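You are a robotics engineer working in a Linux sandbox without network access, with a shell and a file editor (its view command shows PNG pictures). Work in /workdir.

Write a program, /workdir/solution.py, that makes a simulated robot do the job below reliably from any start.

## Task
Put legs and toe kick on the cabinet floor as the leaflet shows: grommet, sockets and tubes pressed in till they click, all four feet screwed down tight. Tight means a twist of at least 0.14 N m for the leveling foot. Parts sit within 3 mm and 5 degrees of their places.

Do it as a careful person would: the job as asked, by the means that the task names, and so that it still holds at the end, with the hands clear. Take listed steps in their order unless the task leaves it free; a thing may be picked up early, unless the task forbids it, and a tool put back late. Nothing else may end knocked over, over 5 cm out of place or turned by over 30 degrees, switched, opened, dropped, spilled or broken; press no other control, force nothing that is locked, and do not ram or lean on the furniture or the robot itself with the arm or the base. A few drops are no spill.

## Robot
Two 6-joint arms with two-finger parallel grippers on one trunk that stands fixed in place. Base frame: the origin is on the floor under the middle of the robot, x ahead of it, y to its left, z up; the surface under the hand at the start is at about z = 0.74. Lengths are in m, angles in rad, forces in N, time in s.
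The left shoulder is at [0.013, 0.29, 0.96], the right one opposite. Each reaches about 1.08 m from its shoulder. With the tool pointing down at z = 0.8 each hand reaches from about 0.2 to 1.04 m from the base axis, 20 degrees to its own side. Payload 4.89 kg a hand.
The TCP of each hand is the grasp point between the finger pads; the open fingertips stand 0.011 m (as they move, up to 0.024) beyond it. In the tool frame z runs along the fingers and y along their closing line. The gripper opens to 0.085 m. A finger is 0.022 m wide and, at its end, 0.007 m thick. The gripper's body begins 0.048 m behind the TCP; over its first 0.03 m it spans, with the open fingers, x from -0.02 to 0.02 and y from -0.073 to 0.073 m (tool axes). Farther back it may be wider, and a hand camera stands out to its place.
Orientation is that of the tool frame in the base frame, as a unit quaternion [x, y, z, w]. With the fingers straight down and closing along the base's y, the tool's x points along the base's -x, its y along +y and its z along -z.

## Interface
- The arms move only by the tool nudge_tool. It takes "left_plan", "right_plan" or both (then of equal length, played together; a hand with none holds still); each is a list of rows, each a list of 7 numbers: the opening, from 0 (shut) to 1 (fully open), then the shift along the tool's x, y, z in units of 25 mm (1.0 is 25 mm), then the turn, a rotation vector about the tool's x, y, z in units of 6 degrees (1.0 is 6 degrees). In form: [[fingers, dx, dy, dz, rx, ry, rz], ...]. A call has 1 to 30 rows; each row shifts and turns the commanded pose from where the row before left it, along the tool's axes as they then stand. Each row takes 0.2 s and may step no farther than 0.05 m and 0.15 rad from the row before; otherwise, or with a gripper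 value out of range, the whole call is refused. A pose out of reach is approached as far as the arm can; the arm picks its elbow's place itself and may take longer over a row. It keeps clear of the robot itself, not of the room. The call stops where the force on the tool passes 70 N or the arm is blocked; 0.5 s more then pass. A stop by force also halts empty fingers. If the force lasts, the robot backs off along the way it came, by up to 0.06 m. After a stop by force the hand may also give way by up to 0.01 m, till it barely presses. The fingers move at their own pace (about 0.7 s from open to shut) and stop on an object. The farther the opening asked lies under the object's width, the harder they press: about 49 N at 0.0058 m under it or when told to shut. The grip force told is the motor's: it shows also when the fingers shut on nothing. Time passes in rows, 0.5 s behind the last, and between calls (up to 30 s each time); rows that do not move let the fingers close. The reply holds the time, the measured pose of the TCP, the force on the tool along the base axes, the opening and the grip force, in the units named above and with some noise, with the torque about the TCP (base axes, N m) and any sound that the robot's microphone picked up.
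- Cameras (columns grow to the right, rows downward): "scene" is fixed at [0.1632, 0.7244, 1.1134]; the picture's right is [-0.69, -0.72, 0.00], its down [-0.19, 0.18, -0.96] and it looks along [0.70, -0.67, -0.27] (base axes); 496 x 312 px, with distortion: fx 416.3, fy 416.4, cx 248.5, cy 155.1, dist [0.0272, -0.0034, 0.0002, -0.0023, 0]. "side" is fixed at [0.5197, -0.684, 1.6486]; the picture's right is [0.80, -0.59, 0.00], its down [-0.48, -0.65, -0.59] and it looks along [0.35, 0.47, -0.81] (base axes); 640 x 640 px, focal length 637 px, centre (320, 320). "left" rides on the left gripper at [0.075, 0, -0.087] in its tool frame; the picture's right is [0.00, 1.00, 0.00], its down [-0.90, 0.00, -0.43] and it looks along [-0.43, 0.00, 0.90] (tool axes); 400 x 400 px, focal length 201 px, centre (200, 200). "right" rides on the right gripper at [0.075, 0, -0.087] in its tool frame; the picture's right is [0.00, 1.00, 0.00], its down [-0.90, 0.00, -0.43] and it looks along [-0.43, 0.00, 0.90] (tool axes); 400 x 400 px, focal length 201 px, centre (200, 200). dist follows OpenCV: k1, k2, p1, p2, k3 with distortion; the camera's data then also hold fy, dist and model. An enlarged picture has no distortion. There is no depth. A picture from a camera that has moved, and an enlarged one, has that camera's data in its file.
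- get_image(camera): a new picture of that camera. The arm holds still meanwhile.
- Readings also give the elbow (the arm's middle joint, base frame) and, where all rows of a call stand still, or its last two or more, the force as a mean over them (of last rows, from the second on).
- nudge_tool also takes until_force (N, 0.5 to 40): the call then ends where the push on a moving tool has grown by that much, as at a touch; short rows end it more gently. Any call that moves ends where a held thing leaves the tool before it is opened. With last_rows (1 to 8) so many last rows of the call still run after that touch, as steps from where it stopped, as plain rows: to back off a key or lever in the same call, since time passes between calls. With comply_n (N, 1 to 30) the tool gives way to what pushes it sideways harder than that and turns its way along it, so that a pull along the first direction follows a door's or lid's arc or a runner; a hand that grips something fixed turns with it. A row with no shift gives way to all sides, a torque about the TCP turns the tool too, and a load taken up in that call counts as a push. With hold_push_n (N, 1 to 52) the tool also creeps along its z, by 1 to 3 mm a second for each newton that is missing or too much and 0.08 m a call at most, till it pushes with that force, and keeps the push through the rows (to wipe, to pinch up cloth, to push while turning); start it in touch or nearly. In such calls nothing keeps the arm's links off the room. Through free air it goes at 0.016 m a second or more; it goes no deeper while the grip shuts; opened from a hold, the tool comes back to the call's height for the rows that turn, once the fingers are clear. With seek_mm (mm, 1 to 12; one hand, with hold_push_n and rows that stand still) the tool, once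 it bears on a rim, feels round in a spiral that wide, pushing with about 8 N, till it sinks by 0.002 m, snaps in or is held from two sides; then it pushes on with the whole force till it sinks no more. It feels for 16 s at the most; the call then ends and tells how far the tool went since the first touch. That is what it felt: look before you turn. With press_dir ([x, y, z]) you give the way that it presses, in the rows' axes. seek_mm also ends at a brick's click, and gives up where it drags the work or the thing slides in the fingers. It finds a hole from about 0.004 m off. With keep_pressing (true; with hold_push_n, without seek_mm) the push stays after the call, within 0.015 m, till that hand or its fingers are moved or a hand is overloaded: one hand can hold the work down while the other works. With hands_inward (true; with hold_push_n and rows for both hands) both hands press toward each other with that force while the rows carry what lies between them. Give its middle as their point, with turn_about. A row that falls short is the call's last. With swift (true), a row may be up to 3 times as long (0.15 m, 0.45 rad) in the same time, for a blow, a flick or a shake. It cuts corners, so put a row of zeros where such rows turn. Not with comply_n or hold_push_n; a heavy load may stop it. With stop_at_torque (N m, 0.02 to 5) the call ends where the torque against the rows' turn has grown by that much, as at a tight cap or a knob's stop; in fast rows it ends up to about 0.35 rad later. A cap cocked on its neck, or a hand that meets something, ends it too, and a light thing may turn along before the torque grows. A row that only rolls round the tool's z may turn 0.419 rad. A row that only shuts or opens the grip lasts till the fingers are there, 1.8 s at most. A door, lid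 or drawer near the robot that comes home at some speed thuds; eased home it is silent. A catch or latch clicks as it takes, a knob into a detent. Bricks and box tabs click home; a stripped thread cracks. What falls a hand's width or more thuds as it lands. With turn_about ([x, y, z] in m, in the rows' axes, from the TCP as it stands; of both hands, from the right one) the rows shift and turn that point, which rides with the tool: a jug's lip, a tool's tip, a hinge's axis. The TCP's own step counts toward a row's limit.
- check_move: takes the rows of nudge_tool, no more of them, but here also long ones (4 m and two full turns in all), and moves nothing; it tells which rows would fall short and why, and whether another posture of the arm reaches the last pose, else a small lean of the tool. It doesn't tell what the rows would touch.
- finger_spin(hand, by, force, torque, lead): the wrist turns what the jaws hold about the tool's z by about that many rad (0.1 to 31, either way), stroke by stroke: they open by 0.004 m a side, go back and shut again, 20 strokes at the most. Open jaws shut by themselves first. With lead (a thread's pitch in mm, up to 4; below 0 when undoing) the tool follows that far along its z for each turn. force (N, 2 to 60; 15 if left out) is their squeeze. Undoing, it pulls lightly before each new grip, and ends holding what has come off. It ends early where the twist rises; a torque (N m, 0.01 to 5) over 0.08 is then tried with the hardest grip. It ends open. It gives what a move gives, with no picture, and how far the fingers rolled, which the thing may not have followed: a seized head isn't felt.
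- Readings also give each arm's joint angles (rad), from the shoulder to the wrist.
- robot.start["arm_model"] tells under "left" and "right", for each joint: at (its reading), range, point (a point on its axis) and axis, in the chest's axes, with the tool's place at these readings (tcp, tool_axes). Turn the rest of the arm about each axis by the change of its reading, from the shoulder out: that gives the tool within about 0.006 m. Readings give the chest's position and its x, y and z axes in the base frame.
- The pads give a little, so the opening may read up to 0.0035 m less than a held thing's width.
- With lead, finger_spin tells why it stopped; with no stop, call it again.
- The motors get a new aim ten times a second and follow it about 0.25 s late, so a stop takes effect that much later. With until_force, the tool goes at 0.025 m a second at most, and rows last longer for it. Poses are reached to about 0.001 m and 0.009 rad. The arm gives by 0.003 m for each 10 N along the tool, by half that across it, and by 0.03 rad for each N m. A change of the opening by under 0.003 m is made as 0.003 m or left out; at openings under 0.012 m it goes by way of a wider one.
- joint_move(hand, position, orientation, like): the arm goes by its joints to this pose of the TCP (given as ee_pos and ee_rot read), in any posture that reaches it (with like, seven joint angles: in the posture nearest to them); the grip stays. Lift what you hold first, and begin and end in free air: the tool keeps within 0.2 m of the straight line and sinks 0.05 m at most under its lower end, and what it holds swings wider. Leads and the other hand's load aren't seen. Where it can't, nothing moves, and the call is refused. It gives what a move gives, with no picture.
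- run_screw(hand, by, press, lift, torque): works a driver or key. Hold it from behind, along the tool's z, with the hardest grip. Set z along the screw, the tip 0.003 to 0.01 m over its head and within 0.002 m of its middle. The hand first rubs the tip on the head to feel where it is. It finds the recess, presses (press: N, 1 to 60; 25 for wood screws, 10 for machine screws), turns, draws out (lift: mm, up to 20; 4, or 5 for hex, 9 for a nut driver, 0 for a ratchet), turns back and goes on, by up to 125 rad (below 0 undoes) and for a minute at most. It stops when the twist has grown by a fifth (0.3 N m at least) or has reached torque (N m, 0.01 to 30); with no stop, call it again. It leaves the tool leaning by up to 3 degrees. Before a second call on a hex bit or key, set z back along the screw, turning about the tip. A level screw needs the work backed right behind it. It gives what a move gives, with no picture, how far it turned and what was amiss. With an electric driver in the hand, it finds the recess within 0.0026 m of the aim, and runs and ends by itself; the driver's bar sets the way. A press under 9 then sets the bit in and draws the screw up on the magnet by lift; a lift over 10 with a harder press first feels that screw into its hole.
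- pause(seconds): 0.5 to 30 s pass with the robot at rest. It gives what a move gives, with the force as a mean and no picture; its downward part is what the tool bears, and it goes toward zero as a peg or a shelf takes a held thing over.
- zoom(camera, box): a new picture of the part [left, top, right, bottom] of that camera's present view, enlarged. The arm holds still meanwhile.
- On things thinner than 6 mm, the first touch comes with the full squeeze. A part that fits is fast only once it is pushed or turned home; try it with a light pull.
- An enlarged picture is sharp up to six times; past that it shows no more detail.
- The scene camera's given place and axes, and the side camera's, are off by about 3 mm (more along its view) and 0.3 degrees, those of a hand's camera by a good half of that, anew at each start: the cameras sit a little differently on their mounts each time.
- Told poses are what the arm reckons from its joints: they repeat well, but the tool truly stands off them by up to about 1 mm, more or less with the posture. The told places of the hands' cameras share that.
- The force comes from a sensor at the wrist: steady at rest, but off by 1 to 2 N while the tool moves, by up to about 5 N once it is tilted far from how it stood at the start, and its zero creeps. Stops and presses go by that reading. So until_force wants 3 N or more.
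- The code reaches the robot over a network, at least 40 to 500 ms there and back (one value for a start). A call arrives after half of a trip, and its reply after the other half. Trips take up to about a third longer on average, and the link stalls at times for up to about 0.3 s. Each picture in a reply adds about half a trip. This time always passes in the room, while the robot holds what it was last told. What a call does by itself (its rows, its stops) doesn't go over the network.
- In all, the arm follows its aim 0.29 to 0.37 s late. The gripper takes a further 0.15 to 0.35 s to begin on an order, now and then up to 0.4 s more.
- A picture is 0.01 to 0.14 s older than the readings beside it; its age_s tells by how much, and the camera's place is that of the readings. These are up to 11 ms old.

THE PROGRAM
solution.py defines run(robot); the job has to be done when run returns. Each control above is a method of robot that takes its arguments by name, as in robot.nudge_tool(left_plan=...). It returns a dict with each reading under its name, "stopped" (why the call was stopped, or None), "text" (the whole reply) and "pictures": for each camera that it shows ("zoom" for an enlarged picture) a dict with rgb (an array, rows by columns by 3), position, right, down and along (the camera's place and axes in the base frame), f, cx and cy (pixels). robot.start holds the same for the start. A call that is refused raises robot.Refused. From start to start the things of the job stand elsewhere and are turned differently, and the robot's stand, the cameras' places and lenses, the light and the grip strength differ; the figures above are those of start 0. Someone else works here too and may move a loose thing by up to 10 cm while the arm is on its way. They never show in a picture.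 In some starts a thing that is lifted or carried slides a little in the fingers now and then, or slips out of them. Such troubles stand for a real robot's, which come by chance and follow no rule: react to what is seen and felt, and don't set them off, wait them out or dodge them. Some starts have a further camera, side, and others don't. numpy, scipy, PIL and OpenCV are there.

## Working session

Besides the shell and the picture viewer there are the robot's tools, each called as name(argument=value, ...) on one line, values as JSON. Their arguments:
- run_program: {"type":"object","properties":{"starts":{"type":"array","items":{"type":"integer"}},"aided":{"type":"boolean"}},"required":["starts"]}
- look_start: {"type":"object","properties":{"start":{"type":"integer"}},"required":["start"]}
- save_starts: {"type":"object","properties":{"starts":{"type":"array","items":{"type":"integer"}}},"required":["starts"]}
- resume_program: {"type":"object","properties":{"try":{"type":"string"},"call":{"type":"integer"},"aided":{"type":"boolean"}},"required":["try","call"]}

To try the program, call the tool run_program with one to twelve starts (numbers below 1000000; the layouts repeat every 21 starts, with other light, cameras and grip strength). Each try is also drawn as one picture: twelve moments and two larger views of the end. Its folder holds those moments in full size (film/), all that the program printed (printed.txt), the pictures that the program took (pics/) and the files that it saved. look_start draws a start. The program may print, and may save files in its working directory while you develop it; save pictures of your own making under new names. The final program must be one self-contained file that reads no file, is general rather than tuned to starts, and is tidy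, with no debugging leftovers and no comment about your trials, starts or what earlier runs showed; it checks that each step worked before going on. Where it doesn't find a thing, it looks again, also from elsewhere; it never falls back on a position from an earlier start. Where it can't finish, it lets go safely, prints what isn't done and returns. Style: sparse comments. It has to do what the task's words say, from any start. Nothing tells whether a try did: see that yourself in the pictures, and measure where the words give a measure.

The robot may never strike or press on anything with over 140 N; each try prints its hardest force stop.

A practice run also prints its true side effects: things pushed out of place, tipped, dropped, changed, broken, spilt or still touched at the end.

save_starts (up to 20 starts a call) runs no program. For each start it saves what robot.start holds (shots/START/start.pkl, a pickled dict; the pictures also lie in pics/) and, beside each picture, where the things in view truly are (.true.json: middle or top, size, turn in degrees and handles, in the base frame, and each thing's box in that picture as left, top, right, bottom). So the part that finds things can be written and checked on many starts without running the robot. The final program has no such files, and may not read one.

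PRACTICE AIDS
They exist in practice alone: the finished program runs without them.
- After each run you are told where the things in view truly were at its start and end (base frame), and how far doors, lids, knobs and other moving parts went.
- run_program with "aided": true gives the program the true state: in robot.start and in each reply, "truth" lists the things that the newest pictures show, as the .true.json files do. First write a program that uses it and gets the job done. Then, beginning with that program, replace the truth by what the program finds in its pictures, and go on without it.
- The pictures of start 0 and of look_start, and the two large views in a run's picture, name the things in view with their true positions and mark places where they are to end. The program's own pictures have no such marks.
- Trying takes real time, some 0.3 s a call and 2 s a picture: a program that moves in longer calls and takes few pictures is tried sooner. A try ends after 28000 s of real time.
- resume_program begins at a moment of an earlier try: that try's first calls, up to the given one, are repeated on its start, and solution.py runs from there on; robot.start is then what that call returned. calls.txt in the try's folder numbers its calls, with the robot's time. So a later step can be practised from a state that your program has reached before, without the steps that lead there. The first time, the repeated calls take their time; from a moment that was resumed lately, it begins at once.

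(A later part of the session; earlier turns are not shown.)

```bash
cd /workdir && cat src/h_job.py
```

```text
# ---------------------------------------------------------------- looking about

# Places to look from, for the left hand: x, y, z, heading and lean in degrees. The right hand mirrors them.
OVERVIEW = [(0.76, 0.42, 1.05, 0, 0), (0.92, 0.36, 1.02, 0, 15), (0.78, 0.2, 1.05, 0, 0)]
ELSEWHERE = [(0.66, 0.3, 1.02, 0, 0), (0.7, 0.02, 1.05, 0, 0), (0.8, 0.28, 1.02, 90, 0), (0.9, 0.5, 1.0, 0, 15),
             (0.8, 0.4, 1.02, -90, 0), (0.92, 0.15, 1.02, 0, 20), (0.66, 0.55, 1.02, 0, 0), (0.8, 0.1, 1.02, -90, 0)]
# Headings and leans to look at a point from.
PANEL_VIEWS = [(0, 0), (0, 25), (80, 0), (-90, 0), (-100, -25), (-170, -20)]
CLOSE_VIEWS = [(0, 0), (80, 15), (-90, 15), (0, 25), (45, 25), (-45, 25), (0, 40)]


class Scout:
    """Takes the arms about the bench and keeps track of what is on it."""

    def __init__(self, robot):
        self.arms, self.bench = [Arm(robot, "left"), Arm(robot, "right")], None

    def move_to(self, arm, goal):
        if self.bench:
            arm.glide(self.bench.route(arm, goal))
        else:
            joints = np.linspace(arm.kin.solve(arm.aim, SLACK), arm.kin.solve(goal), 150)
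            arm.glide(thinned([arm.kin.forward(q) for q in joints]))

    def park(self, arm):
        if gap(arm.aim, arm.home)[0] > 0.02:
            self.move_to(arm, arm.home)

    def travel(self, arm, goal):
        self.park(self.arms[arm is self.arms[0]])
        self.move_to(arm, goal)

    def back_off(self):
        """Lifts a low hand off whatever it may have met."""
        for arm in self.arms:
            if arm.aim[2, 3] < TABLE + 0.17:
                arm.follow(between(arm.aim, backed(arm.aim, 0.03), 0.008), until_force=15)

    def look_from(self, arm, T):
        arm.opening = FULL_OPEN
        self.travel(arm, T)
        return arm.look()

    def views_from(self, posts):
        """A view from each of the posts, (arm, pose), that can be got to."""
        for arm, T in posts:
            if T is not None and self.bench.solids(TABLE).room(arm, T, FULL_OPEN) > 0.02:
                try:
                    view = self.look_from(arm, T)
                except Trouble:
                    self.back_off()
                else:
                    yield view

    def views_of(self, point, distance):
        arms = sorted(self.arms, key=lambda arm: -arm.outward * point[1])
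        return self.views_from((arm, arm.aimed_at(point, distance, *angles, 0.06))
                               for arm in arms for angles in CLOSE_VIEWS)

    def views(self, near=None):
        """Views of the bench from one place after another, beginning with those of a point."""
        if near is not None:
            yield from itertools.islice(self.views_of(near * [1, 1, 0] + Z * TABLE, 0.33), 3)
        arms = sorted(self.arms, key=lambda arm: 0 if near is None else -arm.outward * near[1])
        for places in (OVERVIEW + ELSEWHERE[:1], ELSEWHERE[1:]):
            yield from self.views_from((arm, arm.post(*place)) for arm in arms for place in places)

    def survey(self):
        """Finds the panel, calibrates both cameras on it, and finds the leaflet and the parts."""
        panel, overviews, closeups, panels = None, [], [], []
        for arm in self.arms:
            views = [self.look_from(arm, arm.post(*place)) for place in OVERVIEW]
            further = (self.look_from(arm, arm.post(*place)) for place in ELSEWHERE[1:])
            found = (find_panel(view) for view in itertools.chain(views[::-1], further))
            panel = next((T for T in found if T is not None), None) if panel is None else panel
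            if panel is None:
                raise Trouble("the panel was not found")
            posts = [arm.aimed_at(panel[:3, 3], 0.29, *angles, 0.3) for angles in PANEL_VIEWS]
            near = [self.look_from(arm, T) for T in posts if T is not None]
            arm.correction, panel = calibrate(near, panel)
            for view in views + near:
                view.correct(arm.correction)
            overviews, closeups, panels = overviews + views, closeups + near, panels + [panel]
        self.bench = Bench(between(*panels, gap(*panels)[0] / 1.5 + 1e-9)[0], self.arms)
        self.bench.add_leaflet(find_leaflet(overviews + closeups, self.bench.panel))
        self.bench.add_rest(self.find_toe_kick(itertools.chain(overviews, self.views()), 6).T)
        for view in overviews + closeups[::6]:
            self.notice(view, tumbled=False)

    def find_toe_kick(self, views, least):
        """Gathers views till they show the toe kick. Its ends look alike, so it is taken to have turned the least."""
        bench, seen = self.bench, []
        for view in views:
            seen.append(view)
            if len(seen) >= least:
                guess = find_kick(seen[-6:], bench.panel, bench.hiding(thing for thing in bench.things if thing.fitted))
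                if guess.merit > 1.85:
                    kick = Thing(guess, EXAMINED)
                    if kick.T[:3, 0] @ bench.kick_axis + kick.T[2, 2] / 2 < 0:
                        kick.T = turned_about(kick.T, kick.middle, np.pi * kick.T[:3, 1])
                    bench.things.append(kick)
                    return kick
        raise Trouble("the toe kick was not found")

    def search(self, wanted, near=None):
        """Looks about until all the wanted parts are known, and examines whatever might be one of them."""
        bench, views, dismissed, least = self.bench, self.views(near), [], CONVINCING + 0.1

        def lacking():
            return {shape for shape in wanted
                    if sum(thing.trust > GLIMPSED for thing in bench.loose(shape)) < wanted.count(shape)}

        if KICK in lacking():
            self.find_toe_kick(views, 3)
        while tones := {shape.tone for shape in lacking()}:
            leads = [thing for thing in bench.loose(*ROUNDS) if thing.trust == GLIMPSED and thing.shape.tone in tones
                     and thing.merit > least and not any(overlap(thing, other) for other in dismissed)]
            if leads:
                lead = best_of(leads)
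                self.examine(lead)
                dismissed += [lead] if lead.trust == GLIMPSED else []
            elif view := next(views, None):
                self.notice(view)
                least -= 0.04
            else:
                break
        bench.drop_glimpses()

    def notice(self, view, near=None, tumbled=True):
        """Takes in a view. It may add parts, bear them out, cast doubt on them or show them gone."""
        bench, unexplained = self.bench, []
        plastic = plastic_in(view, bench.panel)
        for thing in bench.loose(*ROUNDS):
            shape, clear = thing.shape, view.without(bench.around(thing))
            core = carry(thing.T, shape.middle + 0.7 * (shape.hull - shape.middle))
            in_sight = view.shown(core) > 0.9 and unit(view.eye - thing.middle)[2] > 0.5
            guess = best_of(slid(shape, thing.T, [v], 0.003) for v in (view, clear))
            if thing.trust > GLIMPSED and guess.merit > CONVINCING:
                thing.seen_as(guess, view)
            elif in_sight and sample(plastic, view.project(core)).mean() < 0.3:
                bench.forget(thing)
            else:
                unexplained.append(thing)
        explained = [thing for thing in bench.things if thing not in unexplained]
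        taken = bench.solids(TABLE, *unexplained)
        for guess in distinct(guess_rounds(view.without(bench.hiding(explained)), bench.panel, near, 0.17, tumbled)):
            seen = Thing(guess, GLIMPSED)
            thing = next((thing for thing in unexplained if overlap(guess, thing)), None)
            if taken.distances(seen.middle[None])[0] < 0.008:
                continue
            if thing is None:
                seen.seen_as(guess, view)
                bench.things.append(seen)
            elif not tumbled and same_place(thing, seen) and min(thing.merit, guess.merit) > CONVINCING:
                thing.trust = SEEN
                thing.seen_as(guess, view)
            elif guess.merit > (thing.merit if thing.trust == GLIMPSED else CERTAIN):
                (thing.merit, thing.shape, thing.T), thing.trust = guess, GLIMPSED

    def examine(self, thing):
        """Looks closely at a turned part to settle what it is and how it lies. Forgets it if nothing is there."""
        bench, views, guesses, best = self.bench, [], [], None
        hull = carry(thing.T, thing.shape.hull)
        for view in self.views_of(thing.middle, 0.26):
            paints(view, bench.panel)
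            clear = view.without(bench.around(thing))
            if view.shown(hull) < 0.9 or clear.shown(hull) < 0.5:
                continue
            found = [guess for guess in guess_rounds(clear, bench.panel, thing.middle, 0.05) if guess.merit > 0.6]
            views, guesses = views + [clear], guesses + found
            if found and found[0].merit > CERTAIN and thing.trust == SEEN and alike(found[0], thing, 0.006):
                best = found[0]
            if best or len(views) == 3 or not guesses:
                break
        best = best or guesses and identify(guesses, views)
        if best and best.merit > FAINT:
            thing.merit, thing.shape, thing.T = best
            thing.trust, thing.seen_from = EXAMINED, 0
        else:
            thing.trust = GLIMPSED
            bench.forget(thing)

    def confirm(self, move):
        """Looks at a part once more on the way to it. Gives the pose to take it from, or None if it needs a new plan."""
        bench, arm, thing = self.bench, move.arm, move.thing
        shape, before = thing.shape, Guess(thing.merit, thing.shape, thing.T)
        view = self.look_from(arm, backed(move.pick))
        if shape is KICK:
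            strength, thing.T = fit(KICK, thing.T, [view], [0.008 * X, 0.008 * Y], [0.05 * Z])
            if strength < 0.7 or gap(before.T, thing.T)[0] > 0.01:
                bench.forget(thing)
                self.search([KICK], thing.middle)
                return None
        self.notice(view, thing.middle)
        bench.drop_glimpses()
        if thing not in bench.things or thing.trust < EXAMINED:
            return None
        if shape is not KICK and thing.last_view is not view and not thing.hard_to_see:
            self.examine(thing)
            thing.hard_to_see = alike(before, thing, 0.003)
            return None
        pick = thing.T @ inverse(before.T) @ move.pick
        solids = bench.solids(bench.ground(thing.middle), thing)
        room = min(solids.room(arm, T, move.grasp.opening) for T in (pick, backed(pick, 0.02), shifted(pick, Z * HOVER)))
        return pick if room > 0.0015 else None

    def offsets(self, things):
        """How far each of these fitted things is seen from where it should be; endless if it is missing or askew."""
        centre = self.bench.panel[:3, 3] + 0.05 * Z
        views = list(self.views_from((arm, arm.aimed_at(centre, 0.32, *angles, 0.1))
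                                     for arm in self.arms for angles in ((0, 25), (80, 0))))
        for thing in things:
            strength, T = settle(thing.shape, thing.T, views, [0.003, 0.003, 0.003, 0.02, 0.02, 0.02])
            there = strength > 0.5 and T[2, 2] > np.cos(0.1 if thing.shape is KICK else 0.2)
            yield carry(T, thing.shape.middle) - thing.middle if there else np.full(3, np.inf)


# ---------------------------------------------------------------- the job

STEPS = [(GROMMET, [0]), (SOCKET, [1, 2, 3, 4]), (TUBE, [1, 2, 3, 4]), (KICK, [0]), (FOOT, [1, 2, 3, 4])]
HOLE_NAMES = ["", " at the back left", " at the back right", " at the front left", " at the front right"]
TIGHT = 0.3  # N m
SCREWED_DOWN = -Z * THREAD_PITCH * THREAD_TURNS
IN_PLACE = 0.0045  # what the task allows, and what the cameras may be off


class Job(Scout):
    def __init__(self, robot):
        super().__init__(robot)
        self.to_do = [(shape, hole) for shape, holes in STEPS for hole in holes]

    @property
    def wanted(self):
        return [shape for shape, _ in self.to_do]

    def pick_up(self, move):
        arm, name = move.arm, move.thing.shape.name
        arm.opening = move.grasp.opening
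        arm.glide(between(arm.aim, backed(move.pick)) + [backed(move.pick)] * 2)
        arm.feel(move.pick, 7)
        if gap(arm.tool, move.pick)[0] > 0.002:
            arm.straight(backed(move.pick))
            raise Trouble(f"the hand met something on its way to the {name}")
        arm.jaws(0)
        arm.rest()
        if abs(arm.width - (move.grasp.width - 0.001)) > 0.003:
            arm.let_go(move.grasp.opening)
            raise Trouble(f"the fingers did not close on the {name}")
        arm.load = move
        arm.straight(shifted(move.pick, Z * HOVER), 0.01)

    def put_down(self, move, put, goal):
        arm, thing = move.arm, move.thing
        self.travel(arm, shifted(put, Z * HOVER))
        arm.straight(shifted(put, 0.02 * Z))
        base = arm.force
        arm.feel(shifted(put, -0.006 * Z), 4)
        arm.unload(base)
        thing.T, thing.trust, thing.seen_from, thing.hard_to_see = goal, SEEN, np.inf, False
        arm.let_go(move.grasp.opening)

    def lower_in(self, arm, put, entry):
        """Lowers the held part into its seat; tells whether it has passed the seat's mouth."""
        above = shifted(put, Z * (entry + 0.012))
        arm.straight(above, 0.008)
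        base = arm.force
        arm.follow([shifted(arm.aim, (above - arm.tool)[:3, 3] * [1, 1, 0])])
        for force in (5, 7, 9):
            arm.feel(shifted(arm.aim, Z * (put[2, 3] - 0.002 - force * GIVE - arm.aim[2, 3])), force)
            if arm.tool[2, 3] - put[2, 3] < 0.006:
                break
            arm.follow(between(arm.aim, shifted(arm.aim, -Z * force * GIVE), 0.002))
            aside = (arm.force - base) * [1, 1, 0]
            arm.follow([shifted(arm.aim, 0.001 * unit(aside) * ramp(norm(aside), 0.7, 2))])
            arm.unload(base)
        return arm.tool[2, 3] - put[2, 3] < 0.7 * entry, base

    def insert(self, move):
        """Puts the held part in its seat. One that has slid in the fingers is off along the pads, so feel there first."""
        arm, thing, shape = move.arm, move.thing, move.thing.shape
        self.travel(arm, shifted(move.put, Z * (shape.entry + 0.025)))
        across, arm.clicked = move.put[:3, 1], False
        for along_pads, across_pads in ((0, 0), (3, 0), (-3, 0), (6, 0), (-6, 0), (0, 3), (0, -3)):
            put = shifted(move.put, (along_pads * cross(across, Z) + across_pads * across) / 1000)
            entered, base = self.lower_in(arm, put, shape.entry)
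            if entered:
                break
            arm.straight(shifted(put, Z * (shape.entry + 0.012)), 0.008)
        else:
            arm.straight(shifted(move.put, Z * (shape.entry + 0.025)))
            raise Trouble(f"the {shape.name} would not go into its seat")
        if shape in PRESS_OPENINGS:
            arm.press(base, 56, put[2, 3] - 0.006)
        arm.unload(base)
        thing.T = move.goal
        arm.let_go(move.grasp.opening)
        if shape in PRESS_OPENINGS and not arm.clicked:
            self.press_home(move)
        thing.fitted = True

    def press_home(self, move):
        """Presses a part that stands in its seat with the fingertips on its rim, until it clicks."""
        arm, shape, R = move.arm, move.thing.shape, move.put[:3, :3]
        arm.opening = PRESS_OPENINGS[shape]
        lowest_edge = Z * fingertip(arm.opening) - X * 0.011 * np.clip(R[2, 0] / 0.1, -1, 1)
        tool = pose(carry(move.goal, Z * shape.height) - R @ lowest_edge, R)
        self.move_to(arm, shifted(tool, 0.025 * Z))
        arm.rest()
        base = arm.force
        arm.feel(shifted(tool, -0.003 * Z), 5)
        arm.press(base, 60, tool[2, 3] - 0.004)
        arm.unload(base)
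        arm.straight(shifted(tool, 0.03 * Z))
        if not arm.clicked:
            raise Trouble(f"the {shape.name} did not click")

    def make(self, move):
        """Carries a move out. A part that can't be left at its goal is put back."""
        self.pick_up(move)
        try:
            if move.final:
                self.insert(move)
            else:
                self.put_down(move, move.put, move.goal)
        except Trouble:
            if move.arm.load:
                self.back_off()
                self.put_down(move, move.pick, move.thing.T)
            raise

    def screw(self, foot):
        """Turns a foot down its thread, stroke by stroke, until it is tight."""
        plan = self.bench.stroke(foot)
        if plan is None:
            raise Trouble("no arm can turn the foot")
        arm, grasp, start, stroke = plan
        centre = foot.T[:3, 3]

        def at(angle, wound):
            sunk = THREAD_PITCH * min(THREAD_TURNS, wound / (2 * np.pi))
            return shifted(turned_about(start, centre, -Z * angle), -Z * sunk)

        def swung():
            return (0.5 - rotvec(arm.tool[:3, :3] @ start[:3, :3].T)[2]) % (2 * np.pi) - 0.5

        def comes_tight(base):
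            for _ in range(12):
                arm.rest()
                if arm.twist(centre) - base > TIGHT:
                    return True
                arm.follow([turned_about(arm.aim, centre, -Z * 0.01)])
            return False

        arm.opening, tight, turned = grasp.opening, False, 0.0
        self.travel(arm, backed(start, 0.03))
        if not arm.feel(start, 7):
            raise Trouble("the hand met something on its way to the foot")
        while turned < 2 * np.pi * (THREAD_TURNS + 2):
            arm.jaws(FOOT.width - 0.0035)
            arm.rest()
            if arm.read("grasp_force") < 8:
                break
            base, angles = arm.twist(centre), [0.0]
            while angles[-1] < stroke:
                near_end = turned + angles[-1] > 2 * np.pi * (THREAD_TURNS - 0.4)
                angles.append(min(stroke, angles[-1] + (0.025 if near_end else 0.12)))
            tight = not arm.follow([at(a, turned + a) for a in angles[1:]], stop_at_torque=0.2) and comes_tight(base)
            turned += max(swung(), 0.2)
            if tight:
                break
            arm.jaws(grasp.opening)
            arm.glide([at(a, turned) for a in np.linspace(swung(), 0, 2 + int(abs(swung()) / 0.14))])
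        arm.let_go(grasp.opening)
        if not tight:
            raise Trouble("the foot did not come tight")
        return turned / (2 * np.pi)

    def secure(self, thing):
        """Finishes a part that is on its seat. One that turns out not to be there counts as loose again."""
        if thing.shape is FOOT:
            try:
                if self.screw(thing) < THREAD_TURNS - 0.5 and norm(next(self.offsets([thing])) - SCREWED_DOWN) > 0.003:
                    raise Trouble("the foot came tight before it was down")
            except Trouble:
                self.back_off()
                offset = next(self.offsets([thing]))
                thing.fitted = norm(offset[:2]) < IN_PLACE and offset[2] < IN_PLACE
                raise
            thing.T = shifted(thing.T, SCREWED_DOWN)
        elif thing.shape is KICK and norm(next(self.offsets([thing]))) > IN_PLACE:
            thing.fitted = False
            raise Trouble("the toe kick is not in its place")

    def next_move(self, shape, goal):
        """Plans a move. Where there is none, takes a fresh look at the parts, then makes room for them."""
        bench = self.bench
        self.search([shape] * self.wanted.count(shape))
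        if move := bench.plan(shape, goal):
            return move
        stuck = bench.loose(shape)
        for thing in bench.loose(*ROUNDS):
            if any(norm(thing.middle - other.middle) < 0.12 for other in stuck):
                self.examine(thing)
        self.search([shape] * self.wanted.count(shape))
        return bench.plan(shape, goal) or bench.clearing(shape)

    def advance(self, move):
        """Takes one step toward making a move: a close look at its part, or the move itself."""
        thing = move.thing
        try:
            if thing.trust == EXAMINED:
                pick = self.confirm(move)
                if pick is None:
                    thing.failed.append(move)
                else:
                    self.make(move._replace(pick=pick))
            elif thing.shape is KICK:
                self.bench.forget(thing)
                self.search([KICK], thing.middle)
            else:
                self.examine(thing)
        except Lost as lost:
            print(f"Looking again: {lost}.")
            self.bench.forget(thing)
            move.arm.rest(2)
            self.back_off()
            self.search(self.wanted, move.arm.aim[:3, 3])

    def fit_part(self, shape, hole):
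        goal, move, troubles = self.bench.seat(shape, hole), None, 0
        for _ in range(30):
            try:
                if not (move and move.thing.fitted):
                    move = self.next_move(shape, goal)
                    if move is None:
                        break
                    self.advance(move)
                if move.thing.fitted:
                    self.secure(move.thing)
                    return
            except Trouble as trouble:
                troubles += 1
                if troubles == 8 or any(arm.load for arm in self.arms):
                    raise
                print(f"Trying again: {trouble}.")
                self.back_off()
                if move:
                    move.thing.failed.append(move)
                    move.thing.trust = min(move.thing.trust, SEEN)
        raise Trouble(f"no {shape.name} could be brought to its place")

    def work(self):
        self.survey()
        self.search(self.wanted)
        self.bench.known_ground += [thing.middle for thing in self.bench.things if thing.trust > GLIMPSED]
        while self.to_do:
            self.fit_part(*self.to_do[0])
            self.to_do.pop(0)
        on_top = [thing for thing in self.bench.things if thing.fitted and thing.shape in (KICK, FOOT)]
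        for thing, offset in zip(on_top, self.offsets(on_top)):
            if norm(offset) > IN_PLACE:
                print(f"Not done: a {thing.shape.name} is not seen in its place.")

    def stand_down(self):
        """Sets down whatever a hand still holds, and takes both hands clear."""
        for arm in self.arms:
            if arm.load:
                with contextlib.suppress(Trouble):
                    opening = arm.load.grasp.opening
                    arm.feel(shifted(arm.aim, Z * (TABLE - arm.aim[2, 3])), 4)
                    arm.let_go(opening)
        for arm in sorted(self.arms, key=lambda arm: -gap(arm.aim, arm.home)[0]):
            with contextlib.suppress(Trouble):
                self.park(arm)


def run(robot):
    job = Job(robot)
    try:
        job.work()
    except Trouble as trouble:
        print(f"Stopped: {trouble}.")
    job.stand_down()
    for shape, hole in job.to_do:
        print(f"Not done: the {shape.name}{HOLE_NAMES[hole]}.")
```

```bash
cd /workdir && cat src/f_plan.py
```

```text
# ---------------------------------------------------------------- planning

HOVER = 0.05
LEANS = np.array([0, 10, 20, 28, 36, 45, 54, 70, 90, 110, 125, 135, 144]) * DEG
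Grasp = namedtuple("Grasp", "tool width opening cost")
Stance = namedtuple("Stance", "cost tool")
Move = namedtuple("Move", "cost arm thing grasp pick put goal final")


GLIMPSED, SEEN, EXAMINED = range(3)  # how far a thing's shape and pose are trusted


class Thing:
    def __init__(self, guess, trust):
        self.merit, self.shape, self.T = guess
        self.trust, self.seen_from, self.last_view = trust, np.inf, None
        self.fitted, self.hard_to_see, self.failed = False, False, []

    def seen_as(self, guess, view):
        """Takes the pose that a view gives, unless it was seen from nearer before."""
        distance, self.last_view = norm(self.middle - view.eye), view
        if distance < max(self.seen_from, 0.22):
            (self.merit, self.shape, self.T), self.seen_from = guess, distance

    @property
    def middle(self):
        return carry(self.T, self.shape.middle)

    @property
    def blocks(self):
        return [(self.T @ T, half, radius) for T, half, radius in self.shape.blocks]

    @property
    def screens(self):
        """Groups of points whose hulls hide what lies behind the thing."""
        return [carry(T, np.vstack([circle(corner, radius, 12)[0] for corner in corners(*zip(-half, half))]))
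                for T, half, radius in self.blocks]


class Solids:
    """Blocks over a level floor, for asking how much room is left."""

    def __init__(self, blocks, floor):
        self.frames = np.array([inverse(T) for T, _, _ in blocks])
        self.halves, self.radii = np.array([b[1] for b in blocks])[:, None], np.array([b[2] for b in blocks])[:, None]
        self.floor = floor

    def distances(self, points):
        x, y, z = np.moveaxis(np.abs(carry_each(self.frames, points)) - self.halves, -1, 0)
        across = np.where((x > 0) & (y > 0), np.hypot(x, y), np.maximum(x, y)) - self.radii
        return np.where((across > 0) & (z > 0), np.hypot(across, z), np.maximum(across, z)).min(axis=0)

    def room(self, arm, T, opening, load=None):
        """The least gap that the arm leaves at a pose; below 0 if it collides or can't reach."""
        balls = arm.balls(T, opening, load)
        if balls is None or lowest_point(*balls) < self.floor or arm.meets_other(*balls):
            return -1.0
        return (self.distances(balls[0]) - balls[1]).min()


def lowest_point(points, radii):
    return (points[:, 2] - radii * np.where(radii > 0.02, 1.2, 1)).min()


def lean_of(T):
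    return np.arccos(np.clip(-T[2, 2], -1, 1))


def backed(T, rise=HOVER):
    """The tool drawn back along its own axis."""
    return shifted(T, T[:3, 2] * rise / T[2, 2])


def round_grasps(shape, final):
    """Ways to hold a turned part, leant about the closing line: (tool, width, cost)."""
    def both_ways(lean, at, depth, cost=0.0, width=shape.width, aside=0.0):
        for side in (1, -1) if lean else (1,):
            R = aimed(0, side * lean)
            yield pose(Z * at + (depth - fingertip(width)) * R[:, 2] - side * aside * R[:, 0], R), width, cost

    lowest = 0.004 if shape is GROMMET and not final else shape.lowest
    for lean in LEANS[LEANS <= (shape.steepest if final else np.pi)]:
        sin, cos = np.sin(lean), np.cos(lean)
        if shape is TUBE and lean > 30 * DEG:
            yield from both_ways(lean, shape.grip_at, (0.0128 - 0.011 * abs(cos)) / sin)
            if not final:
                yield from both_ways(lean, shape.grip_at + 0.02 * cos, (0.006 - 0.011 * abs(cos)) / sin, 1.5)
        elif cos > 0.5 and (depth := (shape.grip_at - lowest - 0.011 * sin) / cos) > 0.0025:
            yield from both_ways(lean, shape.grip_at, min(depth, 0.018))
        elif not final:
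            yield from both_ways(lean, shape.brim, 0.008, 0.5, shape.brim_width)
            if cos < -0.5:
                yield from both_ways(lean, shape.brim - 0.003, 0.0035, 1.5, shape.brim_width, 0.007)
    if final:
        return
    # Shallow holds, for a part that has come to lie against something.
    yield from both_ways(0, shape.height, 0.007, 3, 0.026 if shape is TUBE else shape.width)
    if shape is TUBE:
        for at in (0.012, 0.03, 0.046):
            yield from both_ways(np.pi / 2, at, 0.005, 2)
            yield from both_ways(np.pi / 2, at, -0.0055, 4, 0.028)
    else:
        yield from both_ways(np.pi / 2, shape.brim, 0.001, 3, shape.brim_width)


def kick_grasps(final):
    """Ways to hold the toe kick: by the board's faces, or by a ring to stand it up."""
    for roll in (np.eye(3), turn(Z * np.pi)):
        for lean, along in itertools.product(np.array([0, 12, -12, 25, -25]) * DEG, (0, 0.04, -0.04)):
            R = aimed(0, lean) @ roll
            yield pose([along, 0, 0.064] + (0.018 - fingertip(KICK.width)) * R[:, 2], R), KICK.width, 1.5 * (along != 0)
        for ring, lean in itertools.product([] if final else KICK.rings, LEANS[LEANS > 25 * DEG]):
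            R = aimed(-np.pi / 2, lean) @ roll
            yield pose(ring + (0.012 - fingertip(2 * KICK.rim)) * R[:, 2], R), 2 * KICK.rim, 0.5


@functools.cache
def grasps(shape, final):
    """Each way to hold a part, as the tool's pose in the part's frame, with a wide and a narrow opening."""
    return [Grasp(tool, width, round(width + spare, 4), cost + tight)
            for tool, width, cost in (kick_grasps(final) if shape is KICK else round_grasps(shape, final))
            for spare, tight in ((0.02, 0), (0.01, 1.2))]


def stances(arm, shape, T, grasp, solids, rise):
    """The tool poses from which the arm can take or leave a part at T, best first."""
    spins = [0] if shape is KICK else range(0, 360, 10) if upright(T) else [0, 7, 14, -7, -14, 180, 187, 194, 173, 166]
    tools = [T @ pose(Z * 0, turn(Z * spin * DEG)) @ grasp.tool for spin in spins]
    steepest = (66 if shape is KICK else 56) * DEG
    found = []
    for tool in tools:
        q = arm.kin.solve(tool) if lean_of(tool) < steepest else None
        if q is None or arm.kin.solve(shifted(tool, Z * rise)) is None:
            continue
        room = solids.room(arm, tool, grasp.opening)
        for other in (backed(tool, 0.02), backed(tool), shifted(tool, Z * 0.02), shifted(tool, Z * rise)):
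            room = min(room, solids.room(arm, other, grasp.opening)) if room > 0.003 else room
        if room > 0.003:
            strain = ramp(q[2], 0.6, 0.2) + ramp(abs(q[5]), 2.2, 3) / 2 + abs(q[5]) / 20 + abs(q[4] - np.pi / 2) / 4
            found.append(Stance(3 * ramp(room, 0.015, 0.003) ** 2 + strain + lean_of(tool) + abs(tool[2, 1]), tool))
    return sorted(found, key=lambda stance: stance.cost)


class Bench:
    """What stands on the bench, and the moves that can be made among it."""

    def __init__(self, panel, arms):
        self.panel, self.arms = panel, arms
        self.things, self.fixtures, self.screens, self.kick_axis = [], [], [], np.zeros(3)
        self.known_ground = list(carry(panel, corners((-0.13, 0.13), (-0.18, 0.18), [0])))

    def add_leaflet(self, edge):
        sheet = edge @ pose(Z * 0, turn(Y * LEAFLET_LEAN)) @ pose(Z * LEAFLET_HALF[2])
        half = LEAFLET_HALF + 0.015 * Y
        self.fixtures.append((sheet, half, 0))
        self.screens.append(np.vstack([carry(sheet, corners(*zip(-half, half))),
                                       carry(edge, corners([0.2], (-half[1], half[1]), [0]))]))

    def add_rest(self, kick):
        self.fixtures.append((kick @ pose(0.006 * Z), (0.09, 0.03, 0.014), 0))

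    def seat(self, shape, hole):
        if shape is KICK:
            return self.panel @ pose((HOLES[3, 0] - KICK.rings[0, 1]) * X, turn(-Z * np.pi / 2))
        return pose(carry(self.panel, HOLES[hole] + Z * shape.seat))

    def loose(self, *shapes):
        return [thing for thing in self.things if thing.shape in shapes and not thing.fitted]

    def forget(self, thing):
        if thing.shape is KICK:
            self.kick_axis = thing.T[:3, 0]
        self.things = [other for other in self.things if other is not thing]

    def drop_glimpses(self):
        self.things = [thing for thing in self.things if thing.trust > GLIMPSED or thing.merit > CERTAIN]

    def hiding(self, things):
        return self.screens + [points for thing in things for points in thing.screens]

    def around(self, thing):
        """The screens of everything but this thing."""
        return self.hiding(other for other in self.things if other is not thing and other.trust > GLIMPSED)

    def ground(self, point):
        return self.panel[2, 3] if over_panel(self.panel, point) else TABLE

    def solids(self, floor, *without):
        blocks = self.fixtures + [b for thing in self.things if thing not in without for b in thing.blocks]
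        if floor != self.panel[2, 3]:
            jig = [self.panel @ pose(PANEL_MIDDLE + corner - 0.001 * Z) for corner in corners((-0.107, 0.107), (-0.147, 0.147), [0])]
            blocks += [(self.panel @ pose(PANEL_MIDDLE), PANEL_HALF, 0)] + [(T, (0.036, 0.036, 0.008), 0) for T in jig]
        return Solids(blocks, floor)

    def route(self, arm, goal):
        """A path of tool poses to the goal, raised only as far as the things in the way need."""
        thing, opening, load, margin = None, arm.opening, None, 0.016
        if arm.load:
            thing, opening = arm.load.thing, arm.load.grasp.width
            load = carry(inverse(arm.load.grasp.tool), thing.shape.hull)
            margin = 0.03 if thing.shape is KICK else 0.02
        start = arm.kin.within_reach(arm.aim, 0.02, SLACK)
        if start is None or arm.kin.solve(goal, SLACK) is None:
            raise Trouble(f"the {arm.side} arm is out of its range")
        floor = min(lowest_point(*arm.balls(T, opening, load)) - 0.004 for T in (start, goal))
        solids = self.solids(min(TABLE + 0.045, floor), thing)
        margin = min(margin, *[solids.room(arm, T, opening, load) - 0.002 for T in (start, goal)])
        low = min(start[2, 3], goal[2, 3])
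        for inward, rise in itertools.product((0, 0.1), (0, 0.015, 0.03, 0.05, 0.075, 0.1, 0.13, 0.17, 0.22)):
            stops = [arm.kin.within_reach(shifted(T, Z * max(0, low + rise - T[2, 3]) - X * inward), slack=SLACK)
                     for T in (start, goal)]
            if any(T is None for T in stops):
                continue
            joints = [arm.kin.solve(T, SLACK) for T in (start, *stops, goal)]
            legs = [[arm.kin.forward(q) for q in np.linspace(a, b, 2 + int(norm(b - a) / 0.018))]
                    for a, b in zip(joints, joints[1:]) if norm(b - a) > 1e-3]
            if all(solids.room(arm, T, opening, load) >= margin for leg in legs for T in leg):
                return [T for leg in legs for T in thinned(leg, 0.026 if thing else 0.042)] + [goal]
        raise Trouble(f"no clear way for the {arm.side} arm")

    def staging(self, thing, goal, rest):
        """Free places to put a part down for a new grasp, as (point, yaw), nearest to its way first."""
        shape, known = thing.shape, carry(inverse(self.panel), self.known_ground)[:, :2]
        low, high = known.min(axis=0), known.max(axis=0)
        spots = carry(self.panel, corners(np.arange(low[0], high[0], 0.03), np.arange(low[1], high[1], 0.03), [0]))
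        spots = [p * [1, 1, 0] + Z * TABLE for p in spots if not over_panel(self.panel, p, 0.03)]
        turned = shape is KICK or not upright(resting(shape, rest, spots[0], 0))
        if not turned:
            spots += list(carry(self.panel, [(0, 0.07, 0), (0, -0.07, 0), (0.07, 0, 0), (-0.07, 0, 0)]))

        def detour(p):
            stretch = min(norm((p - arm.kin.base)[:2]) for arm in self.arms)
            return norm(p - thing.middle) + norm(p - goal[:3, 3]) + 3 * max(0, stretch - 0.72)

        used = []
        for p in sorted(spots, key=detour):
            if len(used) >= 16 or any(norm(p - other) < 0.055 for other in used):
                continue
            solids = self.solids(p[2], thing)
            for yaw in np.arange(0, 360, 30 if turned else 360) * DEG:
                hull = carry(resting(shape, rest, p, yaw), shape.hull)
                spread = carry(inverse(self.panel), hull)[:, :2]
                on_bench = np.all((spread > low - 0.04) & (spread < high + 0.04))
                if on_bench and solids.distances(hull).min() > (0.025 if p[2] == TABLE else 0.011):
                    used += [] if used and used[-1] is p else [p]
                    yield p, yaw

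    def options(self, thing, T, final, picking):
        """For each arm and grasp, a function that gives the best stance at T, or None."""
        solids = self.solids(self.ground(carry(T, thing.shape.middle)), thing)
        rise = HOVER if picking or not final else thing.shape.entry + 0.025

        @functools.cache
        def best(arm, index):
            return next(iter(stances(arm, thing.shape, T, grasps(thing.shape, final)[index], solids, rise)), None)

        return best

    def cheapest(self, thing, picks, puts, goal, final):
        """The best move of a thing to the goal, or None."""
        moves = []
        for arm in self.arms:
            for index, grasp in enumerate(grasps(thing.shape, final)):
                pick = picks(arm, index)
                put = pick and puts(arm, index)
                if put:
                    failures = sum(2 * (move.arm is arm and move.grasp is grasp) + 0.5 for move in thing.failed)
                    cost = pick.cost + put.cost + grasp.cost + failures + 0.5 * (EXAMINED - thing.trust)
                    moves.append(Move(cost, arm, thing, grasp, pick.tool, put.tool, goal, final))
        return min(moves, key=lambda move: move.cost, default=None)

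    def relays(self, thing, goal, rest):
        """Moves that put a thing down in one of its rests, from where a new grasp takes it further."""
        picks, seats = self.options(thing, thing.T, False, True), self.options(thing, goal, True, False)
        if not self.cheapest(thing, picks, picks, goal, False):
            return
        final = rest == 0
        for spot in self.staging(thing, goal, rest):
            stage, onward = resting(thing.shape, rest, *spot), goal if final else resting(thing.shape, 0, *spot)
            first = self.cheapest(thing, picks, self.options(thing, stage, False, False), stage, False)
            puts = seats if final else self.options(thing, onward, False, False)
            second = first and self.cheapest(thing, self.options(thing, stage, final, True), puts, onward, final)
            if second:
                yield first._replace(cost=first.cost + second.cost + 1.5)

    def plan(self, shape, goal):
        """The next move that brings a part of this shape to the goal, straight or by way of new grasps."""
        things = self.loose(shape)
        found = [move for thing in things if (move := self.cheapest(
            thing, self.options(thing, thing.T, True, True), self.options(thing, goal, True, False), goal, True))]
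        if all(move.cost > 6 for move in found):
            found += [move for thing in things for move in itertools.islice(self.relays(thing, goal, 0), 6)]
        if shape is not TUBE and not found:
            found += [move for thing in things for move in itertools.islice(self.relays(thing, goal, 2), 6)]
        return min(found, key=lambda move: move.cost, default=None)

    def clearing(self, shape):
        """A move that takes a neighbour out of the way of a part that can't be got at, or None."""
        pairs = [(norm(stuck.middle - thing.middle), stuck, thing)
                 for stuck in self.loose(shape) for thing in self.loose(*ROUNDS) if thing is not stuck]
        for distance, stuck, thing in sorted(pairs, key=lambda pair: pair[0]):
            picks = self.options(thing, thing.T, False, True)
            for spot in self.staging(thing, thing.T, 0) if distance < 0.11 else []:
                stage = resting(thing.shape, 0, *spot)
                if norm(spot[0] - stuck.middle) > 0.13:
                    if move := self.cheapest(thing, picks, self.options(thing, stage, False, False), stage, False):
                        return move
        return None

    def stroke(self, foot):
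        """The best way to turn a foot: the arm, the tool's pose where a stroke begins, and the stroke's angle."""
        solids, best = self.solids(self.panel[2, 3], foot), (0, None)
        centre, sink = foot.T[:3, 3], THREAD_PITCH * (THREAD_TURNS + 0.5)
        for arm, grasp in itertools.product(self.arms, grasps(FOOT, True)):
            if grasp.cost:
                continue
            run, roll = [], None
            for spin in np.arange(0, -720, -10) * DEG:
                tool = turned_about(foot.T @ grasp.tool, centre, Z * spin)
                room = min(solids.room(arm, T, grasp.opening) for T in (tool, shifted(tool, -Z * sink), backed(tool, 0.03)))
                q = arm.kin.solve(tool)
                before, roll = roll, q[5] if q is not None and room > 0.004 else None
                if roll is None or before is None or abs(roll - before) > 1:
                    run = []
                run.append(tool)
                angle = min((len(run) - 1) // 3 * 30, 270) * DEG
                worth = np.sqrt(angle) * (1 - lean_of(tool) / 2)
                if worth > best[0] + 1e-6:
                    best = worth, (arm, grasp, run[0], angle)
        return best[1]


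def thinned(path, step=0.042):
    """Picks from a dense path as few poses as keep each row short enough."""
    kept = [path[0]]
    for T, following in zip(path[1:], path[2:]):
        shift, angle = gap(kept[-1], following)
        if shift > step or angle > 0.14:
            kept.append(T)
    return kept + [path[-1]]
```

```bash
cd /workdir && cat src/a_kin.py src/b_shapes.py
```

```text
"""Fits the grommet, sockets, tubes, toe kick and feet to the cabinet floor, using the hand cameras."""
import contextlib
import copy
import functools
import itertools
from collections import namedtuple

import cv2
import numpy as np
from scipy import ndimage
from scipy.optimize import least_squares
from scipy.spatial.distance import cdist
from scipy.spatial.transform import Rotation

X, Y, Z = np.eye(3)
DEG = np.pi / 180
TABLE = 0.74
FULL_OPEN = 0.085
GIVE = 0.00055  # m that the arm yields for each N of downward push
SLACK = 0.06  # rad by which a joint may stray past the range that is planned with
TOOL_DOWN = np.diag([-1.0, 1.0, -1.0])


class Trouble(Exception):
    """A step did not work; it may be tried again."""


# ---------------------------------------------------------------- geometry

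def norm(v):
    return float(np.linalg.norm(v))


def unit(v):
    return v / np.maximum(np.linalg.norm(v, axis=-1, keepdims=True), 1e-12)


def cross(a, b):
    return np.array([a[1] * b[2] - a[2] * b[1], a[2] * b[0] - a[0] * b[2], a[0] * b[1] - a[1] * b[0]])


def turn(rotvec):
    return cv2.Rodrigues(np.asarray(rotvec, float))[0]


def rotvec(R):
    return Rotation.from_matrix(R).as_rotvec()


def pose(p, R=None):
    T = np.eye(4)
    T[:3, 3] = p
    if R is not None:
        T[:3, :3] = R
    return T


def poses(places, rotations):
    frames = np.tile(np.eye(4), (len(places), 1, 1))
    frames[:, :3, 3], frames[:, :3, :3] = places, rotations.as_matrix()
    return frames


def inverse(T):
    return pose(-T[:3, :3].T @ T[:3, 3], T[:3, :3].T)


def carry(T, points):
    return np.asarray(points) @ T[:3, :3].T + T[:3, 3]


def carry_each(frames, points):
    return points @ frames[:, :3, :3].transpose(0, 2, 1) + frames[:, None, :3, 3]


def shifted(T, by):
    return pose(T[:3, 3] + by, T[:3, :3])


def turned_about(T, point, by):
    R = turn(by)
    return pose(point + R @ (T[:3, 3] - point), R @ T[:3, :3])


def gap(A, B):
    return norm(A[:3, 3] - B[:3, 3]), norm(rotvec(A[:3, :3].T @ B[:3, :3]))


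def aimed(yaw, lean=0.0):
    """Tool axes pointing down, leant toward the heading yaw."""
    return turn(Z * yaw) @ turn(-Y * lean) @ TOOL_DOWN


def standing(p, axis):
    """A frame at p with z along axis and y level."""
    y = cross(Z, axis)
    y = unit(y) if norm(y) > 1e-6 else Y
    return pose(p, np.column_stack([cross(y, axis), y, axis]))


def between(A, B, step=0.04, swing=0.13):
    shift, angle = gap(A, B)
    n = int(max(1, np.ceil(shift / step), np.ceil(angle / swing)))
    w = rotvec(A[:3, :3].T @ B[:3, :3])
    return [pose(A[:3, 3] + (B[:3, 3] - A[:3, 3]) * k / n, A[:3, :3] @ turn(w * k / n)) for k in range(1, n + 1)]


class Kinematics:
    """Closed-form model of one arm, in its elbow-up, wrist-out posture. The left arm mirrors the right."""

    def __init__(self, model, chest):
        point, axis = np.array(model["point"]), np.array(model["axis"])
        self.mirror = np.array([1, -np.sign(point[0][1]), 1])
        self.base = point[0] + chest
        self.upper = norm(cross(point[3] - point[1], axis[1]))
        self.fore = norm(cross(point[4] - point[3], axis[1]))
        self.offset = abs((point[5] - point[0]) @ axis[1])
        self.wrist = abs((point[6] - point[5]) @ axis[5])
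        self.tool = abs((model["tcp"] - point[5]) @ axis[6])
        self.low, self.high = np.delete(model["range"], 2, axis=0).T + [[0.08], [-0.08]]
        self.low[2], self.low[4], self.high[4] = 0.2, 0.4, np.pi - 0.4

    def solve(self, T, slack=0.0):
        x, z = T[:3, 0] * self.mirror, T[:3, 2] * self.mirror
        w = (T[:3, 3] - self.base) * self.mirror - self.tool * z
        q1 = np.arctan2(w[1], w[0]) - np.arcsin(min(1, self.offset / np.hypot(w[0], w[1])))
        out, side = np.array([np.cos(q1), np.sin(q1), 0]), np.array([-np.sin(q1), np.cos(q1), 0])
        u = unit(cross(z, side))
        r, h = (w - self.wrist * u) @ out, w[2] - self.wrist * u[2]
        bend = (r * r + h * h - self.upper ** 2 - self.fore ** 2) / (2 * self.upper * self.fore)
        if abs(bend) > 1:
            return None
        q3 = np.arccos(bend)
        q2 = np.arctan2(r, h) - np.arctan2(self.fore * np.sin(q3), self.upper + self.fore * bend)
        q = np.array([q1, q2, q3, q2 + q3 + np.arctan2(u[2], u @ out), np.arccos(np.clip(z @ side, -1, 1)),
                      np.arctan2(x @ cross(u, z), -x @ u)])
        return q if np.all((q > self.low - slack) & (q < self.high + slack)) else None

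    def within_reach(self, T, leeway=0.3, slack=0.0):
        """The pose, drawn toward the shoulder as far as need be; None if the leeway is not enough."""
        inward = unit((self.base - T[:3, 3]) * [1, 1, 0])
        nearer = (shifted(T, by * inward) for by in np.arange(0, leeway, 0.01))
        return next((U for U in nearer if self.solve(U, slack) is not None), None)

    def chain(self, q):
        out, side = np.array([np.cos(q[0]), np.sin(q[0]), 0]), np.array([-np.sin(q[0]), np.cos(q[0]), 0])
        elbow = self.upper * (np.sin(q[1]) * out + np.cos(q[1]) * Z)
        first = elbow + self.fore * (np.sin(q[1] + q[2]) * out + np.cos(q[1] + q[2]) * Z)
        pitch = q[3] - q[1] - q[2]
        u = np.cos(pitch) * out + np.sin(pitch) * Z
        second = first + self.offset * side
        z = np.cos(q[4]) * side + np.sin(q[4]) * cross(side, u)
        x = np.sin(q[5]) * cross(u, z) - np.cos(q[5]) * u
        joints = np.array([elbow, first, second, second + self.wrist * u]) * self.mirror + self.base
        return joints, x * self.mirror, z * self.mirror

    def forward(self, q):
        joints, x, z = self.chain(q)
        return pose(joints[3] + self.tool * z, np.column_stack([x, cross(z, x), z]))

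    def balls(self, q):
        elbow, first, second, third = self.chain(q)[0]
        fore = first + np.linspace(0.1, 1, 8)[:, None] * (elbow - first)
        across = first + np.linspace(-0.25, 1, 5)[:, None] * (second - first)
        along = second + np.array([[-0.15], [0.4], [1.0]]) * (third - second)
        return np.vstack([fore, across, along]), np.r_[np.full(6, 0.045), 0.06, 0.065, np.full(8, 0.047)]


# ---------------------------------------------------------------- the parts and the hand

def circle(centre, radius, count=48):
    a = np.linspace(0, 2 * np.pi, count, endpoint=False)
    out = np.column_stack([np.cos(a), np.sin(a), 0 * a])
    return centre + radius * out, np.cross(Z, out)


def line(a, b, spacing=0.003):
    points = np.linspace(a, b, max(4, int(norm(b - a) / spacing)))[1:-1]
    return points, np.tile(unit(b - a), (len(points), 1))


def corners(*spans):
    return np.stack(np.meshgrid(*spans, indexing="ij"), axis=-1).reshape(-1, len(spans)).astype(float)


def block(centre, half, radius=0.0):
    """A box whose upright edges are grown outward by radius."""
    return pose(centre), np.array(half, float), radius


class Round:
    """A turned part. Its frame has z up as it is fitted; its measures are given in mm and degrees."""

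    def __init__(self, name, tone, rests, profile, rims, drums, width, grip_at, lowest, steepest, seat, entry):
        self.name, self.tone, self.steepest = name, tone, steepest * DEG
        self.rests = [turn(Y * tilt * DEG) for tilt in rests]
        self.profile, self.rims, drums = (np.array(sizes) / 1000 for sizes in (profile, rims, drums))
        self.width, self.grip_at, self.lowest, self.seat, self.entry = np.array([width, grip_at, lowest, seat, entry]) / 1000
        self.radius, self.height = self.profile.max(axis=0)
        self.middle = Z * self.height / 2
        widest = drums[drums[:, 0].argmax()]
        self.brim, self.brim_width = widest[1:].mean(), 2 * widest[0]
        self.section = np.zeros((400, 120), np.uint8)
        cv2.fillPoly(self.section, [np.round((self.profile * 4000 + [-0.5, 3.5]) * 16).astype(np.int32)], 1, shift=4)
        self.blocks = [block(Z * (low + high) / 2, Z * (high - low) / 2, r) for r, low, high in drums]
        self.hull = np.vstack([circle(Z * h, r, 12)[0] for r, low, high in drums
                               for h in np.linspace(low, high, 2 + int((high - low) / 0.02))])

    def inside(self, p):
        column = np.minimum(np.hypot(p[..., 0], p[..., 1]) * 4000, 119).astype(int)
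        return self.section[np.clip(p[..., 2] * 4000 + 4, 0, 399).astype(int), column] > 0

    def edges(self, eye):
        found = [circle(Z * h, r) for r, h in self.rims]
        for (r0, h0), (r1, h1) in zip(self.profile, self.profile[1:]):
            if r0 == r1 and h1 - h0 > 0.008 and norm(eye[:2]) > r0:
                for side in (-1, 1):
                    a = np.arctan2(eye[1], eye[0]) + side * np.arccos(r0 / norm(eye[:2]))
                    foot = r0 * np.array([np.cos(a), np.sin(a), 0])
                    found.append(line(foot + Z * h0, foot + Z * h1, 0.002))
        points, tangents = map(np.vstack, zip(*found))
        return points, tangents, np.full(len(points), self.tone)


class Kick:
    """The toe kick. Its frame lies under the board's middle, with y toward the rings."""
    name, tone = "toe kick", 1
    length, width, height = 0.32, 0.016, 0.075
    rings = np.array([[-0.115, 0.039, 0.0375], [0.115, 0.039, 0.0375]])
    bore, rim, ring_half = 0.0168, 0.0215, 0.006
    middle, entry = Z * height / 2, 0.061
    rests = [turn(X * roll * DEG) for roll in (0, 180, 90)]
    vertices = corners((-length / 2, length / 2), (-width / 2, width / 2), (0, height))
    hull = np.vstack([corners(np.linspace(-0.16, 0.16, 17), (-0.008, 0.008), (0, 0.035, 0.075)),
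                      circle(rings[0], rim, 12)[0], circle(rings[1], rim, 12)[0]])
    blocks = [block(middle, vertices[-1] - middle), block(rings[0], Z * ring_half, rim), block(rings[1], Z * ring_half, rim)]

    def inside(self, p):
        x, y, z = np.moveaxis(np.abs(p - self.middle), -1, 0)
        r = np.hypot(x - self.rings[1, 0], p[..., 1] - self.rings[1, 1])
        board = (x < self.length / 2) & (y < self.width / 2) & (z < self.height / 2)
        stem = (np.abs(x - self.rings[1, 0]) < 0.009) & (p[..., 1] > 0) & (y < self.rings[1, 1])
        return board | ((r > self.bore) & ((r < self.rim) | stem) & (z < self.ring_half))

    def edges(self, eye):
        board = [line(a, b, 0.008 if a[0] != b[0] else 0.004)
                 for a, b in itertools.combinations(self.vertices, 2) if np.count_nonzero(a - b) == 1]
        rings = [circle(p + Z * h, r, 36) for p in self.rings for r in (self.bore, self.rim)
                 for h in (-self.ring_half, self.ring_half)]
        points, tangents = map(np.vstack, zip(*board, *rings))
        return points, tangents, np.where(points[:, 1] > self.width, -1, 1)


class Hole:
    tone, middle = -1, np.zeros(3)

    def __init__(self, radius):
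        self.radius = radius

    def inside(self, p):
        return (np.hypot(p[..., 0], p[..., 1]) < self.radius) & (np.abs(p[..., 2]) < 0.0015)

    def edges(self, eye):
        return *circle(np.zeros(3), self.radius), np.full(48, self.tone)


GROMMET = Round("grommet", tone=1, rests=(0, 180, 90),
                profile=[(15.7, 0), (18, 0), (19.6, 2), (19.6, 12), (25, 12), (25, 22), (17.7, 22), (15.7, 20)],
                rims=[(15.7, 0), (18, 0), (19.6, 2), (25, 12), (25, 22), (15.7, 20)],
                drums=[(19.6, 0, 12), (25, 12, 22)],
                width=50, grip_at=19, lowest=13.5, steepest=15, seat=-12, entry=12)
SOCKET = Round("socket", tone=-1, rests=(0, 180, 105),
               profile=[(0, 0), (15, 0), (17.1, 2.2), (17.1, 12), (27, 12), (27, 17), (21, 17), (21, 39), (17.3, 39),
                        (15.3, 37), (15.3, 17), (0, 17)],
               rims=[(15, 0), (17.1, 2.2), (27, 12), (27, 17), (21, 39), (15.3, 37)],
               drums=[(17.1, 0, 12), (27, 12, 17), (21, 17, 39)],
               width=42, grip_at=32, lowest=19, steepest=45, seat=-12, entry=12)
TUBE = Round("tube", tone=0, rests=(90, 0, 180),
             profile=[(11, 0), (14, 0), (15, 1.5), (15, 57), (13, 61), (13, 86), (12, 88), (10, 88)],
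             rims=[(11, 0), (14.5, 0.5), (15, 57), (12.5, 87.5), (10, 88)],
             drums=[(15, 0, 58), (13, 58, 88)],
             width=30, grip_at=44, lowest=28, steepest=55, seat=5, entry=22)
FOOT = Round("foot", tone=-1, rests=(0, 180, 76),
             profile=[(14, 2), (16, 0), (20, 0), (20, 24), (26, 24), (26, 36), (0, 36), (0, 24), (14, 24)],
             rims=[(14, 2), (20, 0), (26, 24), (26, 36)],
             drums=[(20, 0, 24), (27, 24, 36)],
             width=54, grip_at=30, lowest=12, steepest=50, seat=81, entry=12)
KICK = Kick()
ROUNDS = GROMMET, SOCKET, TUBE, FOOT
PRESS_OPENINGS = {GROMMET: 0.035, SOCKET: 0.031, TUBE: 0.015}  # put the fingertips on the part's top rim

PANEL_THICKNESS = 0.018
PANEL_MIDDLE, PANEL_HALF = np.array([-0.01, 0, -0.009]), np.array([0.12, 0.16, 0.009])
LEAFLET_HALF, LEAFLET_LEAN = np.array([0.004, 0.21, 0.15]), 29 * DEG
THREAD_PITCH, THREAD_TURNS = 0.003, 3
HOLES = np.array([[0, 0, 0], [0.065, 0.115, 0], [0.065, -0.115, 0], [-0.065, 0.115, 0], [-0.065, -0.115, 0]])
HOLE_SHAPES = [Hole(0.020)] + [Hole(0.0175)] * 4
CAMERA_MOUNT = pose([0.075, 0, -0.087], np.column_stack([Y, unit(-0.9026 * X - 0.4305 * Z),
                                                          unit(0.9026 * Z - 0.4305 * X)]))


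def fingertip(opening):
    """How far the fingertips stand beyond the TCP."""
    return np.sqrt(0.0571 ** 2 - (opening / 2 - 0.0049) ** 2) - 0.032


def hand_blocks(opening):
    """Convex pieces that cover the gripper as its camera sees it."""
    y, tip = opening / 2, fingertip(opening)
    finger = corners((-0.012, 0.012), (y - 0.0005, y + 0.015), (tip - 0.04, tip + 0.001))
    links = np.vstack([corners((-0.02, 0.02), (y + 0.001, y + 0.03), [tip - 0.04]),
                       corners((-0.02, 0.02), (0.006, 0.075), [-0.07])])
    palm = corners((-0.02, 0.022), (-0.03, 0.03), (-0.085, -0.048))
    return [finger, links, finger * [1, -1, 1], links * [1, -1, 1], palm]


@functools.cache
def hand_balls(opening):
    """The hand as balls, for keeping it clear of things."""
    y, tip = opening / 2, fingertip(opening)
    side = np.vstack([corners((-0.008, 0, 0.008), (y + 0.002, y + 0.005), tip - np.array([0.003, 0.012, 0.024]), [0.003]),
                      corners([0], [y + 0.006], tip - np.array([0.018, 0.03]), [0.011]),
                      [[0, y + 0.016, tip - 0.052, 0.022], [0, y / 2 + 0.033, -0.066, 0.024], [0, 0.02, -0.07, 0.024]]])
    body = [[0, 0, -z, 0.043] for z in (0.1, 0.13, 0.165, 0.2)] + [[0, 0, -0.28, 0.047]]
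    fittings = [[0.08, 0, -0.096, 0.024], [0.055, 0, -0.112, 0.012], [-0.043, 0, -0.108, 0.028]]
    balls = np.vstack([side, side * [1, -1, 1, 1], body, fittings])
    return balls[:, :3], balls[:, 3]
```

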